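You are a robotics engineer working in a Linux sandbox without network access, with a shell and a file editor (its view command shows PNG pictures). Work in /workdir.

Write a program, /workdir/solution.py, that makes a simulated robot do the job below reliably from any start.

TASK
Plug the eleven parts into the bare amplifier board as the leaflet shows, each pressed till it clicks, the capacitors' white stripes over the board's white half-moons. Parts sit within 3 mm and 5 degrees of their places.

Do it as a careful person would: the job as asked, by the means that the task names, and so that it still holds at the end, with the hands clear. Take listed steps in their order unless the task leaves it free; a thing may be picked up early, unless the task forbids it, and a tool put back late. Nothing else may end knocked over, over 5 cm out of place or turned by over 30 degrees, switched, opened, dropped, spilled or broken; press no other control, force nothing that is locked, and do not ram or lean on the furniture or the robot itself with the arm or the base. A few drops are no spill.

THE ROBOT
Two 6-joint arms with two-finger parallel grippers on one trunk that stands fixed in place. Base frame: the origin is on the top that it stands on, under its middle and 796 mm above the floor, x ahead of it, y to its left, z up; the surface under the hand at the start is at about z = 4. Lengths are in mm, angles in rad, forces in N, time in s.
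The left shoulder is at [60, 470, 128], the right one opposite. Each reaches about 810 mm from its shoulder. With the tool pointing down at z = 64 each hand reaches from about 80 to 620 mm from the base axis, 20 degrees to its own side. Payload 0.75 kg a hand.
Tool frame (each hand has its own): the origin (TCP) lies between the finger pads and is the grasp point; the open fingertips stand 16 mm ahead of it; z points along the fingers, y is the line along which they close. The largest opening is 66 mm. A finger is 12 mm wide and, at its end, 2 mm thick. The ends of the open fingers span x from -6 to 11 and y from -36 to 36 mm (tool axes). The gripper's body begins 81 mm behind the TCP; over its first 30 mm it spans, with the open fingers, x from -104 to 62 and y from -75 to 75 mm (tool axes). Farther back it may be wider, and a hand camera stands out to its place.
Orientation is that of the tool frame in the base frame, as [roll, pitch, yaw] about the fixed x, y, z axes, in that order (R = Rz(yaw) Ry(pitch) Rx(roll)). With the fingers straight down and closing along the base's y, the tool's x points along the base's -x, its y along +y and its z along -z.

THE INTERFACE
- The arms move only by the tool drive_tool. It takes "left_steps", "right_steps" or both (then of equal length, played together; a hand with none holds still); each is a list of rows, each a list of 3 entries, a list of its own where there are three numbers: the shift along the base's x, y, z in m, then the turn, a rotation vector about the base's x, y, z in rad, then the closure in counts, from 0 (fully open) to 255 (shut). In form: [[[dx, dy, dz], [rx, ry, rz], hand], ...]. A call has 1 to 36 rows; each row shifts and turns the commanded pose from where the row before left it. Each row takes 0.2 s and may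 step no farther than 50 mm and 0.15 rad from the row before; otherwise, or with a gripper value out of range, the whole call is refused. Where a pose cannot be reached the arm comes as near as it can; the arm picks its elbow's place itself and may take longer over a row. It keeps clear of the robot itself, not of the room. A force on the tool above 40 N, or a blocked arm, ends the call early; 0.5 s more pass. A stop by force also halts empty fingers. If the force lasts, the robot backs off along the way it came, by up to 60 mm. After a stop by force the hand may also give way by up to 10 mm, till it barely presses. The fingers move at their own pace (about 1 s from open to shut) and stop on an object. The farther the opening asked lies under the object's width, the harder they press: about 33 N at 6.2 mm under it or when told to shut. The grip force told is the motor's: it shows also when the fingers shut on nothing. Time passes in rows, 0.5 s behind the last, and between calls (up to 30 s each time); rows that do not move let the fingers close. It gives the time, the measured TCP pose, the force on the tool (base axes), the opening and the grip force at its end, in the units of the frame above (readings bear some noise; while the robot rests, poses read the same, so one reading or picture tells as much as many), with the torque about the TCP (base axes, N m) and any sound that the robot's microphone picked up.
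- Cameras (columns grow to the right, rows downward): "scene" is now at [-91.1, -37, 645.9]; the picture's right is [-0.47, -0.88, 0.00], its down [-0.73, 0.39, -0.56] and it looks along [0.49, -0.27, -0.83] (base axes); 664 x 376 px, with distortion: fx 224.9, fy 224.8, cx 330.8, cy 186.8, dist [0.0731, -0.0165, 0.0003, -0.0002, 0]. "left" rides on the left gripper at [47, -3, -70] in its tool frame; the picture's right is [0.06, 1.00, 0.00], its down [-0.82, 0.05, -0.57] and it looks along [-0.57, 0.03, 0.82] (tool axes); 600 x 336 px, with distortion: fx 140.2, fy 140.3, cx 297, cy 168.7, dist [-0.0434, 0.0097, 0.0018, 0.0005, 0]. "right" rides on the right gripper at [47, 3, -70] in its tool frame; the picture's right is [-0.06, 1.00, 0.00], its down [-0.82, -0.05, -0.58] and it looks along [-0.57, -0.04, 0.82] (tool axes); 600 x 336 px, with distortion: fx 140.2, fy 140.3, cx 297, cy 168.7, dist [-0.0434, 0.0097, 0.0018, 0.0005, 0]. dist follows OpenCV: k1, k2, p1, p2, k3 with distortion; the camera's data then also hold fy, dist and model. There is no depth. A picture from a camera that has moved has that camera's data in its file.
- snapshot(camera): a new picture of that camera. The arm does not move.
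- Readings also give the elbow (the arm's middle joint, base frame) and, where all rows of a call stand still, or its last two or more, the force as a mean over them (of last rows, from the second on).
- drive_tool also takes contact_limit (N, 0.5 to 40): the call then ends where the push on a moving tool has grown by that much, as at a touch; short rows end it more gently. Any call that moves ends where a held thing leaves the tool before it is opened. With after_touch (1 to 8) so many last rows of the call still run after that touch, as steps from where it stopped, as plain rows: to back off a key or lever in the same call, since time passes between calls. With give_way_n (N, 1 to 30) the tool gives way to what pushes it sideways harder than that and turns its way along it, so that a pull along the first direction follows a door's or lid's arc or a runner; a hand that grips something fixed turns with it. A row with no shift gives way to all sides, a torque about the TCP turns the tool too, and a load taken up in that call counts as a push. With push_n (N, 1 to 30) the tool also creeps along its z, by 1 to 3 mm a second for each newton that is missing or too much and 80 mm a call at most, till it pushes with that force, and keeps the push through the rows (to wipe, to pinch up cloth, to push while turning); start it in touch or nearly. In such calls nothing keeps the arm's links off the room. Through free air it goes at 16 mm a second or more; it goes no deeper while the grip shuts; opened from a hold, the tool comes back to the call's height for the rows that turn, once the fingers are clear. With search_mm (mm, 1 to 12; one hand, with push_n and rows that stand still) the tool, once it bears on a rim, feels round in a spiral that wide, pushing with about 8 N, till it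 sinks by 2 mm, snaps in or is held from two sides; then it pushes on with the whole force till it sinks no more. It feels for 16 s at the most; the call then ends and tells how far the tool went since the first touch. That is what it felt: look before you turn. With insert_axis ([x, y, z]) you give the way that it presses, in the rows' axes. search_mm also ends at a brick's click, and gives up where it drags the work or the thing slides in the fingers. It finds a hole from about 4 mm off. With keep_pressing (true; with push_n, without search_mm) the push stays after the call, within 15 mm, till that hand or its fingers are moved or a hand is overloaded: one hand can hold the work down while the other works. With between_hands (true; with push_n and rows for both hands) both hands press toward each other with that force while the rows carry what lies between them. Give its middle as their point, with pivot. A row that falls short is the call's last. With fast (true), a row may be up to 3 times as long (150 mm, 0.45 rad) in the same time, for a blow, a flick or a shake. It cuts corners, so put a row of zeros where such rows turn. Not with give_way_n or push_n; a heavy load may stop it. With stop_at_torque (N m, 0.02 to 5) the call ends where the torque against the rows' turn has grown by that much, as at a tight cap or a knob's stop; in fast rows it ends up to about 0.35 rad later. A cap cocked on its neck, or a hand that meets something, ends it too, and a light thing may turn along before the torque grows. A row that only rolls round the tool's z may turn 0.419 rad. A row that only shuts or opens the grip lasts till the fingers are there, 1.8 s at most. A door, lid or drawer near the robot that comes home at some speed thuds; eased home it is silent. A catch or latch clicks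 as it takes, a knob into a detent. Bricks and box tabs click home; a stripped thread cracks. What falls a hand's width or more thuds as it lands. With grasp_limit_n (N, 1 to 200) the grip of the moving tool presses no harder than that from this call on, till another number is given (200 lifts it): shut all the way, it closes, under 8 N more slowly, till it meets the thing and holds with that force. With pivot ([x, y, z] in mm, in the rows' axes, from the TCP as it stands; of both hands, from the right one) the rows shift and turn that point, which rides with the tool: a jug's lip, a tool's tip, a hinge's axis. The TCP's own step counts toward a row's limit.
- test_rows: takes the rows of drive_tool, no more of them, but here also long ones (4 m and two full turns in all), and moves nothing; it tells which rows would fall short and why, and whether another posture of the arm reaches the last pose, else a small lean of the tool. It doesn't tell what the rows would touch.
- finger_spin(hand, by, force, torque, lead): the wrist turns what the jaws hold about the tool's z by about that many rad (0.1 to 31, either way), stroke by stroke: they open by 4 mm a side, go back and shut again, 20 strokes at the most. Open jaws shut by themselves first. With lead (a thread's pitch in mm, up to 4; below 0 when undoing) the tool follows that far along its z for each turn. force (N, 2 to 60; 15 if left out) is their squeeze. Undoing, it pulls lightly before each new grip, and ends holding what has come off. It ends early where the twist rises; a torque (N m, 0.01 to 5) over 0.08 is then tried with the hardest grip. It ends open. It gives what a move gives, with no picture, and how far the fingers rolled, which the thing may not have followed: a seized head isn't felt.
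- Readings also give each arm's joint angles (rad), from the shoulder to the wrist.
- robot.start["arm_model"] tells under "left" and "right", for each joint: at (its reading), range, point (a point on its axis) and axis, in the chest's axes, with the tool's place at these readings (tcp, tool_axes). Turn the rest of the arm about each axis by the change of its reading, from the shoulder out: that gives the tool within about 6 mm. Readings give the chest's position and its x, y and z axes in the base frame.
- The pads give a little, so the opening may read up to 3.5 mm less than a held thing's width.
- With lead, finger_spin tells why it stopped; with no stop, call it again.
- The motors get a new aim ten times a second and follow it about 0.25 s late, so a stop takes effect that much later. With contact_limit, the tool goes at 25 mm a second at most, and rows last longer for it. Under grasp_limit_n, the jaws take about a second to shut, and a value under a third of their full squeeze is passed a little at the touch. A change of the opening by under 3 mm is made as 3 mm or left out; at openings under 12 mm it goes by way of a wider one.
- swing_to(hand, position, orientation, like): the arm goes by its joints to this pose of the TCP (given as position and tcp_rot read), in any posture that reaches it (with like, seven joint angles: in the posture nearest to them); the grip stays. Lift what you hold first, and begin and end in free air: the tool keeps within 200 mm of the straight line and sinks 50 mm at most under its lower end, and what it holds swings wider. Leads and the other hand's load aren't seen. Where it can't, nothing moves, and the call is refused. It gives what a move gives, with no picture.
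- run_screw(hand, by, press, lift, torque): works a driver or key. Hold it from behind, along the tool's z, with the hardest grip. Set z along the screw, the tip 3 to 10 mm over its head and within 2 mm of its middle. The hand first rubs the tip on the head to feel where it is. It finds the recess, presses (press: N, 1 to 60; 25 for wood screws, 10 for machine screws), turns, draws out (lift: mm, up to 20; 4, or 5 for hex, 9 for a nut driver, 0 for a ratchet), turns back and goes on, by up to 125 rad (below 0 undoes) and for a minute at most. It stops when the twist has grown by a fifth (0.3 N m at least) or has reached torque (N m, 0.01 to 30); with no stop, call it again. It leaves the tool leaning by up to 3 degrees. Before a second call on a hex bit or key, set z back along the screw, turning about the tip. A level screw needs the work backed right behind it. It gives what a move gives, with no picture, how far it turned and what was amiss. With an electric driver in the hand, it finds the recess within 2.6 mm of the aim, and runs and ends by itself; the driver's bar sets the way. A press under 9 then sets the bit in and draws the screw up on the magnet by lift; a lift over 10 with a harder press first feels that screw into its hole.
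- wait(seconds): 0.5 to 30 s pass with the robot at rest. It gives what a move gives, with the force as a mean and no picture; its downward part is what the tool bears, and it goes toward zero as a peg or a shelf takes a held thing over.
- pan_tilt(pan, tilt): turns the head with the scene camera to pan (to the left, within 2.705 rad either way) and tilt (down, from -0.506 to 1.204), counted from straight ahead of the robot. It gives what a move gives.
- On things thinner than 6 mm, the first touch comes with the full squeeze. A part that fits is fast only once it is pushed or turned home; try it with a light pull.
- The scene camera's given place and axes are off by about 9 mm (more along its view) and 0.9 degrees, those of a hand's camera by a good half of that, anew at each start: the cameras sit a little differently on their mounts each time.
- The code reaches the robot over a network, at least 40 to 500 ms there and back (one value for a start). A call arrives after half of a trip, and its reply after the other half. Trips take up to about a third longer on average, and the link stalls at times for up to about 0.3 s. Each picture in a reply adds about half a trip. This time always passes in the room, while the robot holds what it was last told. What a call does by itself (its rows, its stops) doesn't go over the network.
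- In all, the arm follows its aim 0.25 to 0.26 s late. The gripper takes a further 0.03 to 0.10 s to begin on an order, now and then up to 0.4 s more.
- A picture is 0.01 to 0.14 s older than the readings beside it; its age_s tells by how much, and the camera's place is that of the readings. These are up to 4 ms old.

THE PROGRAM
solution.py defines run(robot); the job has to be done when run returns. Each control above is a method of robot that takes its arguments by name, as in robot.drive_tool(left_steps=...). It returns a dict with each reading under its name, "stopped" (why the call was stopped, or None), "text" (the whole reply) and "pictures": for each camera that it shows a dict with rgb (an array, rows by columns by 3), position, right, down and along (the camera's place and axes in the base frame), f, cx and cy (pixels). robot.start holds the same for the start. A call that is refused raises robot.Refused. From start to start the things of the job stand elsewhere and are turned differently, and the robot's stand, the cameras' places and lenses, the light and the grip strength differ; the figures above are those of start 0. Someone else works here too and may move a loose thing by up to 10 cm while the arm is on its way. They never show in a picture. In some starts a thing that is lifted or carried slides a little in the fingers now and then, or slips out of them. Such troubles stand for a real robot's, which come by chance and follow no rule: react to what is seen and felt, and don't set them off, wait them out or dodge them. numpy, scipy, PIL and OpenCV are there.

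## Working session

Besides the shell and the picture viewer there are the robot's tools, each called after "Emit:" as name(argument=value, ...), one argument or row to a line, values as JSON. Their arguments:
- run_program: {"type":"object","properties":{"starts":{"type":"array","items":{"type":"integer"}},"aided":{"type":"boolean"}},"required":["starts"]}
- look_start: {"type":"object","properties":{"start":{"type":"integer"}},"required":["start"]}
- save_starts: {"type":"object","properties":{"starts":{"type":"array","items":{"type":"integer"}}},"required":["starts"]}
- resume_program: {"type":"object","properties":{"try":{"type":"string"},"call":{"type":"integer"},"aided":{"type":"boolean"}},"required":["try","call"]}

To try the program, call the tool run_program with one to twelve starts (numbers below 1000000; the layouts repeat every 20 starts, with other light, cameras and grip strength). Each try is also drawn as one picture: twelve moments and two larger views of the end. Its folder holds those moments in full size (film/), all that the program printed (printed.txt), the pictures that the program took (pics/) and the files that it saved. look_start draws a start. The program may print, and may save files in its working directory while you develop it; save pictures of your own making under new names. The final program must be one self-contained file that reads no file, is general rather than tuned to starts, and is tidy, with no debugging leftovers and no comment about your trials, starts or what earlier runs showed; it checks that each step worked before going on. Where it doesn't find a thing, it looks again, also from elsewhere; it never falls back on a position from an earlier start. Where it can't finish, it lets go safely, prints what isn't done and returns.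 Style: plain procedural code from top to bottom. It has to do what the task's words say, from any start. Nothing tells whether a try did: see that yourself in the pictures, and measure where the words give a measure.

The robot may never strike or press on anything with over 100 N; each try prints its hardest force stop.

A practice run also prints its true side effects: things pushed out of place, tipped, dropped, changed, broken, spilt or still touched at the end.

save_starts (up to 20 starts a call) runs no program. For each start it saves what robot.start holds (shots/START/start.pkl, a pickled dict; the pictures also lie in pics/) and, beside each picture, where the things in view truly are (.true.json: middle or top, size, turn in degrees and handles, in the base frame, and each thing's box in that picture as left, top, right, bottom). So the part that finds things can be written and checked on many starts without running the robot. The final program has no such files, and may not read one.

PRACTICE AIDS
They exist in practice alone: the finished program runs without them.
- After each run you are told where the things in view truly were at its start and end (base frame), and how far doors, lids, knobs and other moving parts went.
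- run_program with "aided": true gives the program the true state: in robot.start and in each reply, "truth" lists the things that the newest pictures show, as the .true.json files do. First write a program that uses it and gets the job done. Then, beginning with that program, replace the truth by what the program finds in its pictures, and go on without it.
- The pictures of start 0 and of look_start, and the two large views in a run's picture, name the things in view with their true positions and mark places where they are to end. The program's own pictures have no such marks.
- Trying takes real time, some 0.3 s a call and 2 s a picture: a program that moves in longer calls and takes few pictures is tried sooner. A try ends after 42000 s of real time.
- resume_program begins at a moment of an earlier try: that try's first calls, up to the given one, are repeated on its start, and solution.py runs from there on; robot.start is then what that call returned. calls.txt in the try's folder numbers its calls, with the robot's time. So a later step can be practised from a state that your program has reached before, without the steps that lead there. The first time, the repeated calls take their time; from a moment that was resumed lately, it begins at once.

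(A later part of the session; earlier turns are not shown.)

```bash
cd /workdir && cat src/30_see.py src/40_shapes.py
```

```text
# ---------------------------------------------------------------- cameras

CAMERA_MOUNTS = {'left': pose((47.5, -3.1, -70.7), (-0.4899, -0.4615, 1.4593)),
                 'right': pose((47.5, 2.5, -69.2), (-0.4687, -0.4981, 1.5741))}
MOUNT_ERRORS = np.array([3.5, 3.5, 6, 0.008, 0.008, 0.008])


def project(view, points, camera=None):
    """The pixels (column, row) at which a view shows points."""
    camera = view['camera'] if camera is None else camera
    local = (points - camera[:3, 3]) @ camera[:3, :3]
    depth = np.maximum(local[..., 2], 1e-3)
    x, y = local[..., 0] / depth, local[..., 1] / depth
    k1, k2, p1, p2, k3 = view['dist']
    r2 = np.minimum(x * x + y * y, 9 if view['hand'] else 3.5)
    scale = 1 + r2 * (k1 + r2 * (k2 + r2 * k3))
    return np.stack([view['f'] * (x * scale + 2 * p1 * x * y + p2 * (r2 + 2 * x * x)) + view['cx'],
                     view['fy'] * (y * scale + p1 * (r2 + 2 * y * y) + 2 * p2 * x * y) + view['cy']], -1)


def pixel_rays(view):
    """The direction that each pixel of a hand's camera looks in, in the camera's axes."""
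    arm = ARM[view['hand']]
    if 'rays' not in arm:
        rows, columns = np.indices(view['rgb'].shape[:2])
        lens = np.array([[view['f'], 0, view['cx']], [0, view['fy'], view['cy']], [0, 0, 1]])
        flat = cv2.undistortPointsIter(np.stack([columns, rows], -1).reshape(-1, 1, 2).astype(float), lens,
                                       np.array(view['dist']), None, None, (cv2.TERM_CRITERIA_COUNT, 40, 0))
        arm['rays'] = np.dstack([flat.reshape(*rows.shape, 2), np.ones(rows.shape)]).astype(np.float32)
    return arm['rays']


def cover(view, points, camera=None):
    """The pixels that a convex thing covers."""
    camera = view['camera'] if camera is None else camera
    mask = np.zeros(view['rgb'].shape[:2], np.uint8)
    local = apply(inverse(camera), points)
    if local[:, 2].min() > 3:
        ring = points[cv2.convexHull((local[:, :2] / local[:, 2:]).astype(np.float32), returnPoints=False)[:, 0]]
        outline = np.concatenate([np.linspace(a, b, 8) for a, b in zip(ring, np.roll(ring, -1, 0))])
        cv2.fillPoly(mask, [np.round(np.clip(project(view, outline, camera), -2000, 2000) * 8).astype(np.int32)], 1, shift=3)
    return mask > 0


def grown(mask, pixels):
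    return cv2.dilate(mask.astype(np.uint8), cv2.getStructuringElement(cv2.MORPH_ELLIPSE, (2 * pixels + 1,) * 2)) > 0


def unhidden(view):
    """The pixels of a hand's picture that its own gripper leaves free."""
    hidden = pixel_rays(view)[..., 1] > 1.05
    hidden[[0, -1]] = hidden[:, [0, -1]] = True
    for side in (1, -1):
        sections = [finger_section(section, view['opening'], side) for section in FINGER]
        for near, far in zip(sections, sections[1:]):
            hidden = hidden | cover(view, np.r_[near, far], ARM[view['hand']]['eye'])
        tip = project(view, sections[1][0], ARM[view['hand']]['eye']).astype(int)
        hidden[tip[1]:, slice(tip[0] + 25, None) if side > 0 else slice(0, max(tip[0] - 25, 0))] = True
    return ~grown(hidden, 2)


def place_view(view):
    """Works out where a hand's picture was taken from, by the present calibration."""
    view['tool'] = tool_pose(view['hand'], view['joints'])
    view['camera'] = view['tool'] @ ARM[view['hand']]['eye']
    view['free'] = unhidden(view)
    hue = ARM[view['hand']]['tint']
    view['white'] = hue * np.percentile((view['rgb'][view['free']][::7] / hue).min(1), 85).astype(np.float32)
    return view


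def tint(views):
    """The colour cast of a camera, from the brightest pale things in its pictures."""
    casts = []
    for view in views:
        pixels = view['rgb'][view['free'] & (view['rgb'].max(2) < 253)][::7]
        white = np.median(pixels[pixels.min(1) >= np.percentile(pixels.min(1), 75)], 0)
        casts.append(white / white[1])
    return np.median(casts, 0).astype(np.float32)


def look(name):
    """Takes a picture with a hand's camera or the scene camera."""
    picture = listen(WORLD['robot'].snapshot(camera=name))['pictures'][name]
    view = {key: picture[key] for key in ('rgb', 'f', 'fy', 'cx', 'cy', 'dist')}
    if name in HANDS:
        return place_view(dict(view, hand=name, joints=ARM[name]['joints'].copy(), opening=ARM[name]['opening']))
    axes = Rotation.from_matrix(np.c_[picture['right'], picture['down'], picture['along']])
    return dict(view, hand=None, camera=pose(picture['position'], axes.as_rotvec()),
                free=np.ones(picture['rgb'].shape[:2], bool))


def sample(view, points, image=None):
    """The colours at a grid of points, and which of these points the view shows."""
    pixels = project(view, points).astype(np.float32)
    colours = cv2.remap(view['rgb'] if image is None else image, pixels[..., 0], pixels[..., 1], cv2.INTER_LINEAR)
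    shown = cv2.remap(view['free'].astype(np.uint8), pixels[..., 0], pixels[..., 1], cv2.INTER_NEAREST) > 0
    return colours.astype(np.float32), shown


def plane(frame, xs, ys):
    """A grid of points in the x-y plane of a frame."""
    return apply(frame, corners(xs, ys, [0])).reshape(len(xs), len(ys), 3)


def aimed(hand, point, distance, attitude, drop):
    """The tool's pose with this attitude whose camera has a point so many degrees below the fingertips."""
    sight = apply(attitude @ ARM[hand]['eye'] @ turn('x', drop), [0, 0, distance]) - attitude[:3, 3]
    result = attitude.copy()
    result[:3, 3] = point - sight
    return result


# ---------------------------------------------------------------- where each camera sits on its hand

FINGER_EDGES = (((-22, 5.8, -40), (-2.2, 0.3, 13.8), 20), ((0.5, 0.1, 16), (6.3, 0.1, 16), 5),
                ((8.6, 2.9, 14.2), (14.9, 15.9, -16.4), 14))


def find_edges(image, pixels, normals, reach):
    """Moves pixels along their normals onto the step from dark to bright; tells where the step is clean."""
    offsets = np.arange(-reach - 4, reach + 4.01, 0.25)
    probes = pixels[:, None] + normals[:, None] * offsets[:, None]
    levels = map_coordinates(image, [probes[..., 1], probes[..., 0]], order=1, mode='nearest')
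    steepest = ((levels[:, 8:] - levels[:, :-8]) * (levels[:, :-8] < 110))[:, 12:-12].argmax(1) + 16
    steps = np.take_along_axis(levels, steepest[:, None] + np.arange(-12, 13), 1)
    dark, bright = steps[:, :3].mean(1), steps[:, -3:].mean(1)
    found = offsets[steepest] + 3.125 - (steps - dark[:, None]).sum(1) / np.maximum(bright - dark, 1) / 4
    return pixels + normals * found[:, None], (bright - dark > 60) & (np.diff(steps).min(1) > -2.5)


def calibrate_eye(hand, views):
    """Finds the camera's pose on the hand from the outline of the fingers; tells whether they were seen well."""
    values = np.zeros(6)
    points = np.concatenate([np.linspace(a, b, count) for a, b, count in FINGER_EDGES])
    along = np.concatenate([np.tile(np.subtract(b, a), (count, 1)) for a, b, count in FINGER_EDGES])

    def eye(unknowns):
        return CAMERA_MOUNTS[hand] @ nudge(unknowns * MOUNT_ERRORS)

    def residuals(unknowns):
        return np.concatenate([((project(view, edge, eye(unknowns)) - pixels) * normals).sum(1) / 0.15
                               for view, edge, pixels, normals in found] + [unknowns])

    for reach in (24, 16, 8, 4, 2):
        found = []
        for view, side in itertools.product(views, (1, -1)):
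            edge = (points + [0, view['opening'] / 2, 0]) * [1, side, 1]
            pixels = project(view, edge, eye(values))
            tangents = project(view, edge + along * [1, side, 1] * 1e-3, eye(values)) - pixels
            normals = side * tangents[:, ::-1] * [1, -1] / np.linalg.norm(tangents, axis=1)[:, None]
            pixels, clean = find_edges(view['rgb'].max(2).astype(np.float32), pixels, normals, reach)
            found.append((view, edge[clean], pixels[clean], normals[clean]))
        values = fit(residuals, values, 6)
    ARM[hand]['eye'] = eye(values)
    return np.sum(np.abs(residuals(values)) < 2.5) > 70


# ---------------------------------------------------------------- the board

# The board's frame lies in the middle of its top, with x toward the leaflet and y to the left.
BOARD_TOP = 25.0
BOARD_SIZE = (54.8, 84.5)
# Kind of part, the middle of its place, the distance of its two holes, and the printed outline's size along x and y.
SITES = (('terminal', -36, -20, 15, 14.7, 26.8), ('terminal', -36, -64, 15, 14.7, 26.8),
         ('relay', -36, 62, 13, 18.2, 21.7), ('relay', -36, 22, 13, 18.2, 21.7),
         ('film capacitor', 0, 10, 17.5, 14.7, 26), ('choke', 0, 58, 8, 19.7, 19.7),
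         ('blue capacitor', 0, -46, 7, 19.8, 19.8),
         ('cooler', 36, -66, 11, 24.9, 19.8), ('transformer', 36, 58, 20, 27, 33),
         ('tall capacitor', 36, 10, 10, 24.8, 24.8), ('tall capacitor', 36, -28, 10, 24.8, 24.8))
STRIPED = ('blue capacitor', 'tall capacitor')
PRINT_CELL = 0.2


def board_print():
    """How white each spot is, whether it is near the print and whether on the board; x from -60 to 60, y from -90 to 90."""
    xs, ys = np.meshgrid(np.arange(-60, 60.01, PRINT_CELL), np.arange(-90, 90.01, PRINT_CELL), indexing='ij')
    white = np.zeros(xs.shape)

    def inside(distance):
        return np.clip(0.5 - distance / PRINT_CELL, 0, 1)

    for kind, x, y, spacing, depth, width in SITES:
        dx, dy = xs - x, ys - y
        rim = np.hypot(dx, dy) - width / 2 if depth == width else np.maximum(abs(dx) - depth / 2, abs(dy) - width / 2)
        white = np.maximum(white, inside(abs(rim) - 0.35))
        if kind in STRIPED:
            white = np.maximum(white, inside(np.maximum(rim, dy)))
        for radius, level in ((2.9, 0.6), (1.6, -0.15)):
            white += (level - white) * inside(np.hypot(dx, abs(dy) - spacing / 2) - radius)
    face = inside(np.maximum(abs(xs) - BOARD_SIZE[0], abs(ys) - BOARD_SIZE[1]))
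    near = cv2.dilate(1.0 * (white > 0.2), np.ones((33, 33)))
    return cv2.GaussianBlur(np.dstack([white, near, face]).astype(np.float32), (0, 0), 1.2)


BOARD_PRINT = board_print()


def greenness(colours):
    red, green, blue = np.moveaxis(colours, -1, 0)
    return np.clip((green - np.maximum(red, 0.85 * blue)) / (green + 10) * 8 - 1, -1, 1)


def spot_board(view, guess, reach, angles, scales, step):
    """The board's pose near a guess, from its green face; also the picture's scale and the match, up to 1."""
    xs, ys = np.arange(-reach - 70, reach + 70.1, step), np.arange(-reach - 100, reach + 100.1, step)
    colours, shown = sample(view, plane(guess, xs, ys))
    seen = (greenness(colours) * shown).astype(np.float32)
    white = cv2.GaussianBlur(BOARD_PRINT[..., 0], (0, 0), step / PRINT_CELL / 2)
    best = -1e9, guess, 1.0
    for angle, scale in itertools.product(angles, scales):
        grid = plane(turn('z', -angle), np.arange(-70, 70.1, step), np.arange(-100, 100.1, step)) / scale
        face = 1 - 3 * map_coordinates(white, [(grid[..., 0] + 60) / PRINT_CELL, (grid[..., 1] + 90) / PRINT_CELL], order=1)
        beyond = np.maximum(abs(grid[..., 0]) - BOARD_SIZE[0], abs(grid[..., 1]) - BOARD_SIZE[1])
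        model = np.where(beyond < 0, np.maximum(face, -1), -1.0 * (beyond < 10)).astype(np.float32)
        scores = cv2.matchTemplate(seen, model, cv2.TM_CCORR) / np.sqrt(np.abs(model).sum() * 23000 / step**2)
        _, score, _, (column, row) = cv2.minMaxLoc(scores)
        if score > best[0]:
            best = score, guess @ shift(row * step - reach, column * step - reach) @ turn('z', angle), scale
    return best[1], best[2], best[0]


def pull_of(model, image, mask, blur, hits, flow, bias):
    """What it tells of a camera's pose that a picture should look like a model, where flow() gives the pixels' motion.

    Gives the information matrix, the small move that the picture asks for, and how alike the two are.
    """
    if blur:
        share = cv2.GaussianBlur(mask.astype(np.float32), (0, 0), blur) + 1e-6
        model, image = (cv2.GaussianBlur(layer * mask, (0, 0), blur) / share for layer in (model, image))
    if mask.sum() < 100 or model[mask].std() < 0.05:
        return np.zeros((6, 6)), np.zeros(6), 0.0
    points, slope = hits[mask].astype(float), np.stack(np.gradient(model)[::-1], -1)[mask]
    terms = np.r_[[model[mask], np.ones(len(points)), points[:, 0] / 50, points[:, 1] / 80], -(flow(points) * slope).sum(2)]
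    weights = np.ones(len(points))
    for _ in range(3):
        normal = (terms * weights) @ terms.T + np.diag([1e-6] * 4 + [1e-3] * 3 + [10] * 3)
        solution = np.linalg.solve(normal, (terms * weights) @ image[mask])
        misfit = image[mask] - solution @ terms
        weights = 1 / (1 + (misfit / (4 * np.median(abs(misfit)) + 0.02)) ** 2)
    gain, (_, covariance), (_, variance) = max(solution[0], 0.35), *np.cov(model[mask], image[mask], aweights=weights**0.5)
    spread = np.linalg.inv(normal)[4:, 4:] * ((3.5 * misfit.std() + 0.01) / gain) ** 2
    information = np.linalg.inv(spread + np.diag([1] * 3 + [1e-4] * 3) * bias**2)
    return information, solution[4:] / gain, covariance / np.sqrt(variance * np.cov(model[mask], aweights=weights**0.5))


def align_board(view, camera, usable, blurs, spreads):
    """Refines a camera's pose in the board's frame on the print and the edge. Gives the pose and its covariance, or None.

    The spreads tell how far the board may lie from where that pose has it.
    """
    def hits_of(rays):
        directions = rays @ camera[:3, :3].T.astype(np.float32)
        return (camera[:3, 3] - directions * camera[2, 3] / np.minimum(directions[..., 2:], -1e-3)).astype(np.float32)

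    def flow(points):
        pixels = project(view, points, camera)
        return np.array([(project(view, points, camera @ nudge(step)) - pixels) / step.max() for step in steps])

    colours, start, steps = view['rgb'] / view['white'], camera, np.diag([0.1] * 3 + [1e-3] * 3)
    red, green, blue = np.moveaxis(cv2.GaussianBlur(colours, (0, 0), 1.0), -1, 0)
    plain = ((green > 1.3 * red) | (np.minimum(red, blue) > 0.42)).astype(np.uint8)
    plain = ~grown(cv2.morphologyEx(plain, cv2.MORPH_CLOSE, np.ones((7, 7), np.uint8)) == 0, 2)
    usable = usable & ~grown((np.maximum(red - green, blue - green) > 0.15), 2)
    left, top, width, height = cv2.boundingRect((np.all(abs(hits_of(pixel_rays(view))[..., :2]) < (70, 100), -1) & usable).astype(np.uint8))
    if width * height < 900:
        return None
    window = np.s_[top:top + height, left:left + width]
    rays, usable, plain, (red, green, _) = pixel_rays(view)[window], usable[window], plain[window], np.moveaxis(colours[window], -1, 0)
    for blur in blurs:
        hits = hits_of(rays)
        beyond = (abs(hits[..., :2]) - BOARD_SIZE).max(-1)
        fine = cv2.resize((hits[..., :2] + np.float32([60, 90])) / np.float32(PRINT_CELL), None, fx=3, fy=3)
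        model = cv2.resize(cv2.remap(BOARD_PRINT, fine[..., 1], fine[..., 0], cv2.INTER_LINEAR), (width, height), interpolation=cv2.INTER_AREA)
        whiteness, near, face = np.moveaxis(cv2.GaussianBlur(model, (0, 0), 0.8), -1, 0)
< truncated lines 278-344 >
...from which a hand sees a point, or None."""
    heights, points = widened(height_map(), 10), hand_points(hand)
    for distance in np.arange(nearest, nearest + 260, 15):
        goal = aimed(hand, point, distance, attitude_, drop)
        if reachable(joints_for(hand, goal), 0.05) and headroom(heights, goal, points) > room:
            return goal
    return None


def calibrate_hand(hand, sightings, rough):
    """Calibrates one camera on its fingers and one arm on the board. Gives the pictures, or None."""
    views = []
    for x, y in ((190, 130), (160, 60), (170, 220)):
        if travel(hand, shift(x, y * SIDE[hand], 140) @ attitude(0, 35)):
            for opening in (26, WIDEST):
                set_opening(hand, opening)
                views.append(look(hand))
            if calibrate_eye(hand, views[-2:]):
                break
    else:
        return None
    count = 0
    for angles in CALIBRATION_ATTITUDES[hand]:
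        goal = standpoint(hand, WORLD['board'][:3, 3], attitude(*angles), 150 if count else 220, 28)
        if goal is None or not travel(hand, goal):
            continue
        views.append(look(hand))
        found = board_in_view(views[-1], 24 if count else 60, False)
        if found is not None:
            whiten = np.linalg.cholesky(np.linalg.inv(found[1] + np.diag([0.15] * 3 + [0.0008] * 3) ** 2)).T
            sightings.append((views[-1], found[0], whiten))
            solve_arms(sightings, rough)
            count += 1
    return views if count >= 3 else None


def find_board():
    """The board's rough pose from the scene camera, or None."""
    for pan, tilt in ((-0.2, 0.95), (0.3, 0.9), (-0.7, 0.9)):
        read(WORLD['robot'].pan_tilt(pan=pan, tilt=tilt))
        view = look('scene')
        found, _, score = spot_board(view, shift(360, 0, BOARD_TOP), 330, range(-30, 31, 3), [1.0], 3.0)
        if score > 0.5:
            return found
    return None


# ---------------------------------------------------------------- the shapes of the parts

# Colour against white paper, and the least and most light that a face of it may catch.
MATERIALS = {'green': ((0.29, 0.67, 0.33), 0.38, 1.4), 'orange': ((0.99, 0.52, 0.22), 0.4, 1.35),
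             'red': ((0.76, 0.25, 0.25), 0.38, 1.45), 'blue': ((0.22, 0.34, 0.68), 0.38, 1.35),
             'yellow': ((0.97, 0.79, 0.18), 0.35, 1.35), 'copper': ((0.6, 0.28, 0.07), 0.5, 1.5),
             'black': ((0.22, 0.21, 0.2), 0.3, 1.5), 'white': ((1.0, 0.98, 0.94), 0.48, 1.35),
             'metal': ((0.85, 0.85, 0.78), 0.42, 1.6), 'pink': ((1.0, 0.7, 0.75), 0.35, 1.35)}
PIN_LENGTH = 6.0


def prism(material, outline, bottom, top):
    """An upright convex solid: its corners, and its faces as rows of outward normal and distance."""
    outline = np.array(outline, float)
    edges = np.roll(outline, -1, 0) - outline
    normals = edges[:, ::-1] * [1, -1] / np.linalg.norm(edges, axis=1)[:, None]
    sides = np.c_[normals, np.zeros(len(outline)), (normals * outline).sum(1)]
    return {'material': material, 'faces': np.r_[sides, [[0, 0, 1, top], [0, 0, -1, -bottom]]],
            'corners': np.array([(x, y, z) for x, y in outline for z in (bottom, top)])}


def block(material, depth, width, bottom, top, x=0.0, y=0.0):
    return prism(material, np.array([(1, 1), (-1, 1), (-1, -1), (1, -1)]) * (depth / 2, width / 2) + (x, y), bottom, top)


def arc(radius, degrees):
    return radius * np.c_[np.cos(np.radians(degrees)), np.sin(np.radians(degrees))]


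def rod(material, diameter, bottom, top, y=0.0, sides=16):
    return prism(material, arc(diameter / 2 * (1 + 3.3 / sides**2), np.arange(sides) * 360 / sides) + (0, y), bottom, top)


def can(material, diameter, height):
    stripe = np.r_[[(0, 0)], arc(diameter / 2 + 0.5, np.linspace(-143.5, -36.5, 8))]
    return [rod(material, diameter, 0, height), prism('white', stripe, 3.4, height + 0.1),
            rod('metal', diameter * 0.67, height - 1, height + 0.2, sides=12)]


def shape(kind, size, key, solids):
    """A part's frame lies in the middle of its underside, with the pins along y, as on the board."""
    spacing = next(site[3] for site in SITES if site[0] == kind)
    pins = [rod('metal', 1.8, -PIN_LENGTH, 0, y, 5) for y in (-spacing / 2, spacing / 2)]
    points = np.concatenate([solid['corners'] for solid in solids])
    body = points[ConvexHull(points).vertices]
    tips = np.array([(0, y, -PIN_LENGTH) for y in (-spacing / 2, spacing / 2)])
    return {'kind': kind, 'size': np.array(size, float), 'key': key, 'solids': solids + pins, 'body': body, 'tips': tips,
            'hull': np.r_[body, tips], 'middle': np.array([0, 0, size[2] / 2]), 'round': size[0] == size[1],
            'turns': (0,) if kind in STRIPED else (0, 180)}


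SHAPES = {part['kind']: part for part in (
    shape('terminal', (12, 24, 16), 'green',
          [block('green', 12, 24, 0, 16)] + [block('black', 12.2, 5.8, 3.2, 7.5, 0, y) for y in (-6, 6)]
          + [rod('metal', 7.2, 15, 17, y, 8) for y in (-6, 6)]),
    shape('relay', (15.5, 19, 18), 'orange', [block('orange', 15.5, 19, 0, 18.1), block('white', 8.5, 12.5, 17, 18.3)]),
    shape('film capacitor', (12, 23, 19), 'red', [block('red', 12, 23, 0, 19)]),
    shape('choke', (16, 16, 19), 'copper',
          [rod('black', 15.6, 0, 2.6), rod('copper', 15, 2.6, 15.6), rod('black', 15.6, 15.6, 19)]),
    shape('blue capacitor', (13, 13, 22), 'blue', can('blue', 13.1, 21.7)),
    shape('tall capacitor', (18, 18, 31), 'black', can('black', 17.7, 31)),
    shape('cooler', (22, 17, 28), 'metal', [block('black', 20.4, 16, 0, 27), block('white', 20.4, 3.4, 0, 28)]
          + [block('white', 1.6, 17, 0, 28, x) for x in np.linspace(-10.2, 10.2, 6)]),
    shape('transformer', (24, 30, 24), 'yellow',
          [block('black', 24.3, 27.5, 0, 4), block('black', 12.6, 29.6, 1, 23.4), block('yellow', 8.7, 30, 7.6, 23.6),
           block('yellow', 24, 20, 3, 21.4)]))}

# A stand's frame lies in the middle of its top. Its two slots run along y.
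SLOTS = (-30, 30)
STAND_SIZE = (58, 75)
STANDS = {colour: {'middle': np.zeros(3), 'hull': corners((-58, 58), (-75, 75), (-12, 0)),
                   'solids': [block(colour, depth, 150, -12, 0, x) for depth, x in ((26, -45), (56, 0), (26, 45))]
                   + [block('black', 4, 150, -12, -0.1, x) for x in SLOTS]} for colour in ('pink', 'white')}
HOLDER = {'hull': corners((-61, 61), (-96, 96), (-21, 0)), 'solids': [block('black', 122, 192, -21, 0)]}


# ---------------------------------------------------------------- matching shapes to pictures

def patch(view, point, radius, others=(), shade=1.0):
    """A small, undistorted and white-balanced picture round a point, with the nearness of the other things in it."""
    sight = apply(inverse(view['camera']), point)
    distance = np.linalg.norm(sight)
    if sight[2] < 0.35 * distance or distance < radius + 15:
        return None
    axis = np.cross((0, 0, 1), sight / distance)
    camera = view['camera'] @ pose(turn=axis / np.sinc(np.arccos(sight[2] / distance) / np.pi)) @ turn('z', 20)
    pitch = max(sight[2] / distance / view['f'], radius / distance / 60)
    half = int(radius / np.sqrt(distance**2 - radius**2) / pitch) + 6
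    steps = np.arange(-half, half + 1) * pitch
    colours, shown = sample(view, plane(camera @ shift(z=1), steps, steps).swapaxes(0, 1))
    piece = {'camera': camera, 'pitch': pitch, 'colours': colours / view['white'], 'shown': shown, 'shade': shade,
             'steps': ((np.arange(4 * half + 2) - 2 * half - 0.5) * pitch / 2).astype(np.float32)}
    piece['others'] = np.zeros((4 * half + 2,) * 2, np.float32)
    for other in others:
        np.maximum(piece['others'], cast(piece, other['shape'], other['pose'])[0], out=piece['others'])
    return piece


def cast(piece, form, placed):
    """Draws a shape at twice a patch's resolution: the inverse depth, and the number of the face seen (0 for none)."""
    steps, local = piece['steps'], inverse(piece['camera']) @ placed
    nearness, labels = np.zeros((len(steps),) * 2, np.float32), np.zeros((len(steps),) * 2, np.intp)
    first = 1
    for solid in form['solids']:
        numbers = first + np.arange(len(solid['faces']))
        first += len(numbers)
        points = apply(local, solid['corners'])
        flat = points[:, :2] / np.maximum(points[:, 2:], 1e-3)
        (left, top), (right, bottom) = np.searchsorted(steps, [flat.min(0), flat.max(0)])
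        if left == right or top == bottom:
            continue
        normals = solid['faces'][:, :3] @ local[:3, :3].T
        distances = solid['faces'][:, 3] + normals @ local[:3, 3]
        a, b, c = (normals / distances[:, None]).astype(np.float32).T[:, :, None, None]
        planes = a * steps[left:right] + (b * steps[top:bottom, None] + c)
        front = planes[distances < 0]
        if len(front):
            near, window = front.min(0), np.s_[top:bottom, left:right]
            hit = (near > planes[distances > 0].max(0)) & (near > nearness[window])
            nearness[window][hit] = near[hit]
            labels[window][hit] = numbers[distances < 0][front[:, hit].argmin(0)]
    return nearness, labels


def palette(form):
    """The colour, the limits of light and the leeway in colour for each face number of a shape. Metal mirrors what is near."""
    if 'palette' not in form:
        names = ['black'] + [solid['material'] for solid in form['solids'] for _ in solid['faces']]
        rows = [(*MATERIALS[name], 0.17 if name == 'metal' else 0.05) for name in names]
        form['palette'] = [np.array(column, np.float32) for column in zip(*rows)]
    return form['palette']


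def compare(piece, form, placed, blur=0.0):
    """How well a placed shape explains a patch: its gain over the bare background, the misfit and the pixels covered.

    Also gives the normal equations for a small move of the shape (about its middle) and a shift of the picture.
    """
    def soften(image, width=np.hypot(0.8, blur)):
        return cv2.GaussianBlur(image, (0, 0), width)

    def shrink(image):
        return soften(cv2.resize(image, piece['shown'].shape, interpolation=cv2.INTER_AREA))

    nearness, labels = cast(piece, form, placed)
    solid = (labels > 0).astype(np.float32)
    covered = shrink(solid)
    hidden = (piece['others'] * 0.99 > nearness) & (labels > 0)
    usable = piece['shown'] & (shrink(hidden.astype(np.float32)) < 0.1) & (covered > 0.01)
    if usable.sum() < 20:
        return np.zeros(3), np.zeros((9, 9))
    seen = soften(piece['colours'], blur) if blur else piece['colours']
    outside = ((covered < 0.03) & piece['shown']).astype(np.float32)
    spread = sum(soften(np.dstack([seen * outside[..., None], outside]), width) * weight
                 for width, weight in ((1.2, 1), (3.5, 0.01)))
    behind = (spread[..., :3] + 1e-6 * seen[outside > 0].sum(0) / (outside.sum() + 1)) / (spread[..., 3:] + 1e-6)
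    base, dimmest, brightest, leeway = palette(form)
    counted = np.where(usable.repeat(2, 0).repeat(2, 1), labels, 0).ravel()
    counts = np.bincount(counted, minlength=len(base))[:, None]
    colours, misfit = np.zeros(base.shape, np.float32), seen
    for _ in range(3):
        fine = misfit.repeat(2, 0).repeat(2, 1).reshape(-1, 3)
        colours += np.stack([np.bincount(counted, channel, len(base)) for channel in fine.T], 1) / np.maximum(counts, 1)
        lit = base * np.clip((colours * base).sum(1) / (base * base).sum(1), dimmest * piece['shade'], brightest)[:, None]
        allowed = leeway + 0.08 * lit.max(1)
        colours = lit + (colours - lit) / np.maximum(1, np.linalg.norm(colours - lit, axis=1) / allowed)[:, None]
        colours[0] = 0
        front = shrink(colours[labels])
        misfit = seen - front - (1 - covered[..., None]) * behind
    errors = (misfit[usable] ** 2).sum(1) / 0.1**2
    gain = np.log1p(((seen - behind)[usable] ** 2).sum(1) / 0.1**2) - np.log1p(errors)
    verdict = np.array([gain.sum(), np.log1p(errors) @ covered[usable], covered[usable].sum()])
    down, across = ((np.gradient(front, axis=axis) - np.gradient(covered, axis=axis)[..., None] * behind)[usable]
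                    for axis in (0, 1))
    rows, columns = (np.argwhere(usable).T - len(usable) // 2) * piece['pitch']
    depths = covered[usable] / shrink(nearness)[usable]
    rays = np.c_[columns, rows, np.ones(len(rows))]
    slopes = np.stack([across, down, -across * columns[:, None] - down * rows[:, None]], -1) @ piece['camera'][:3, :3].T
    slopes /= -(depths * piece['pitch'])[:, None, None]
    levers = apply(piece['camera'], rays * depths[:, None]) - apply(placed, form['middle'])
    terms = np.concatenate([slopes, np.cross(levers[:, None], slopes), -across[..., None], -down[..., None],
                            misfit[usable][..., None]], -1) / np.sqrt(1 + errors)[:, None, None] / (0.2 * (1 + blur))
    return verdict, terms.reshape(-1, 9).T @ terms.reshape(-1, 9)


def match(pieces, form, prior, spreads, blurs, start=None, slack=0.6):
    """Fits a shape's pose to patches, near a prior with these spreads (mm and rad, along the axes of the frame).

    Each picture may be off by some pixels of slack. Gives the pose, and the sums of what compare() tells.
    """
    placed, verdict = prior if start is None else start, np.zeros(3)
    cameras = [piece['camera'] for piece in pieces]
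    pieces, offsets = [dict(piece) for piece in pieces], np.zeros((len(pieces), 2))
    weights = 1 / np.r_[spreads, [slack] * offsets.size] ** 2
    for blur in blurs:
        middle = apply(placed, form['middle'])
        strayed = np.r_[middle - apply(prior, form['middle']), twist(placed @ inverse(prior))[3:], offsets.ravel()]
        normal, pull, verdict = np.diag(weights), -weights * strayed, np.zeros(3)
        for k, piece in enumerate(pieces):
            numbers, equations = compare(piece, form, placed, blur)
            unknowns = np.r_[0:6, 6 + 2 * k, 7 + 2 * k]
            normal[np.ix_(unknowns, unknowns)] += equations[:8, :8]
            pull[unknowns] += equations[:8, 8]
            verdict += numbers
        step = np.linalg.solve(normal, pull) * 1.2
        placed = shift(*middle) @ nudge(step) @ shift(*-middle) @ placed
        offsets += step[6:].reshape(-1, 2)
        for piece, camera, (across, down) in zip(pieces, cameras, offsets):
            piece['camera'] = camera @ pose(turn=np.array([down, -across, 0]) * piece['pitch'])
    return placed, verdict


def best_match(pieces, form, prior, spreads, starts, slack):
    """Matches a shape from the prior and from the likeliest of other starts, whose fit has to be plainly better."""
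    starts = sorted(starts, key=lambda start: sum(compare(piece, form, start, 0.7)[0] @ (-1, 1, 0) for piece in pieces))
    fits = [match(pieces, form, prior, spreads, (1, 0.5, 0.5, 0, 0), start, slack) for start in [prior] + starts[:2]]
    scores = np.array([(verdict[0] - 2 * verdict[1]) / max(verdict[2], 100) for _, verdict in fits])
    return fits[np.argmax(scores + np.eye(len(fits))[0] * 0.12)]
```

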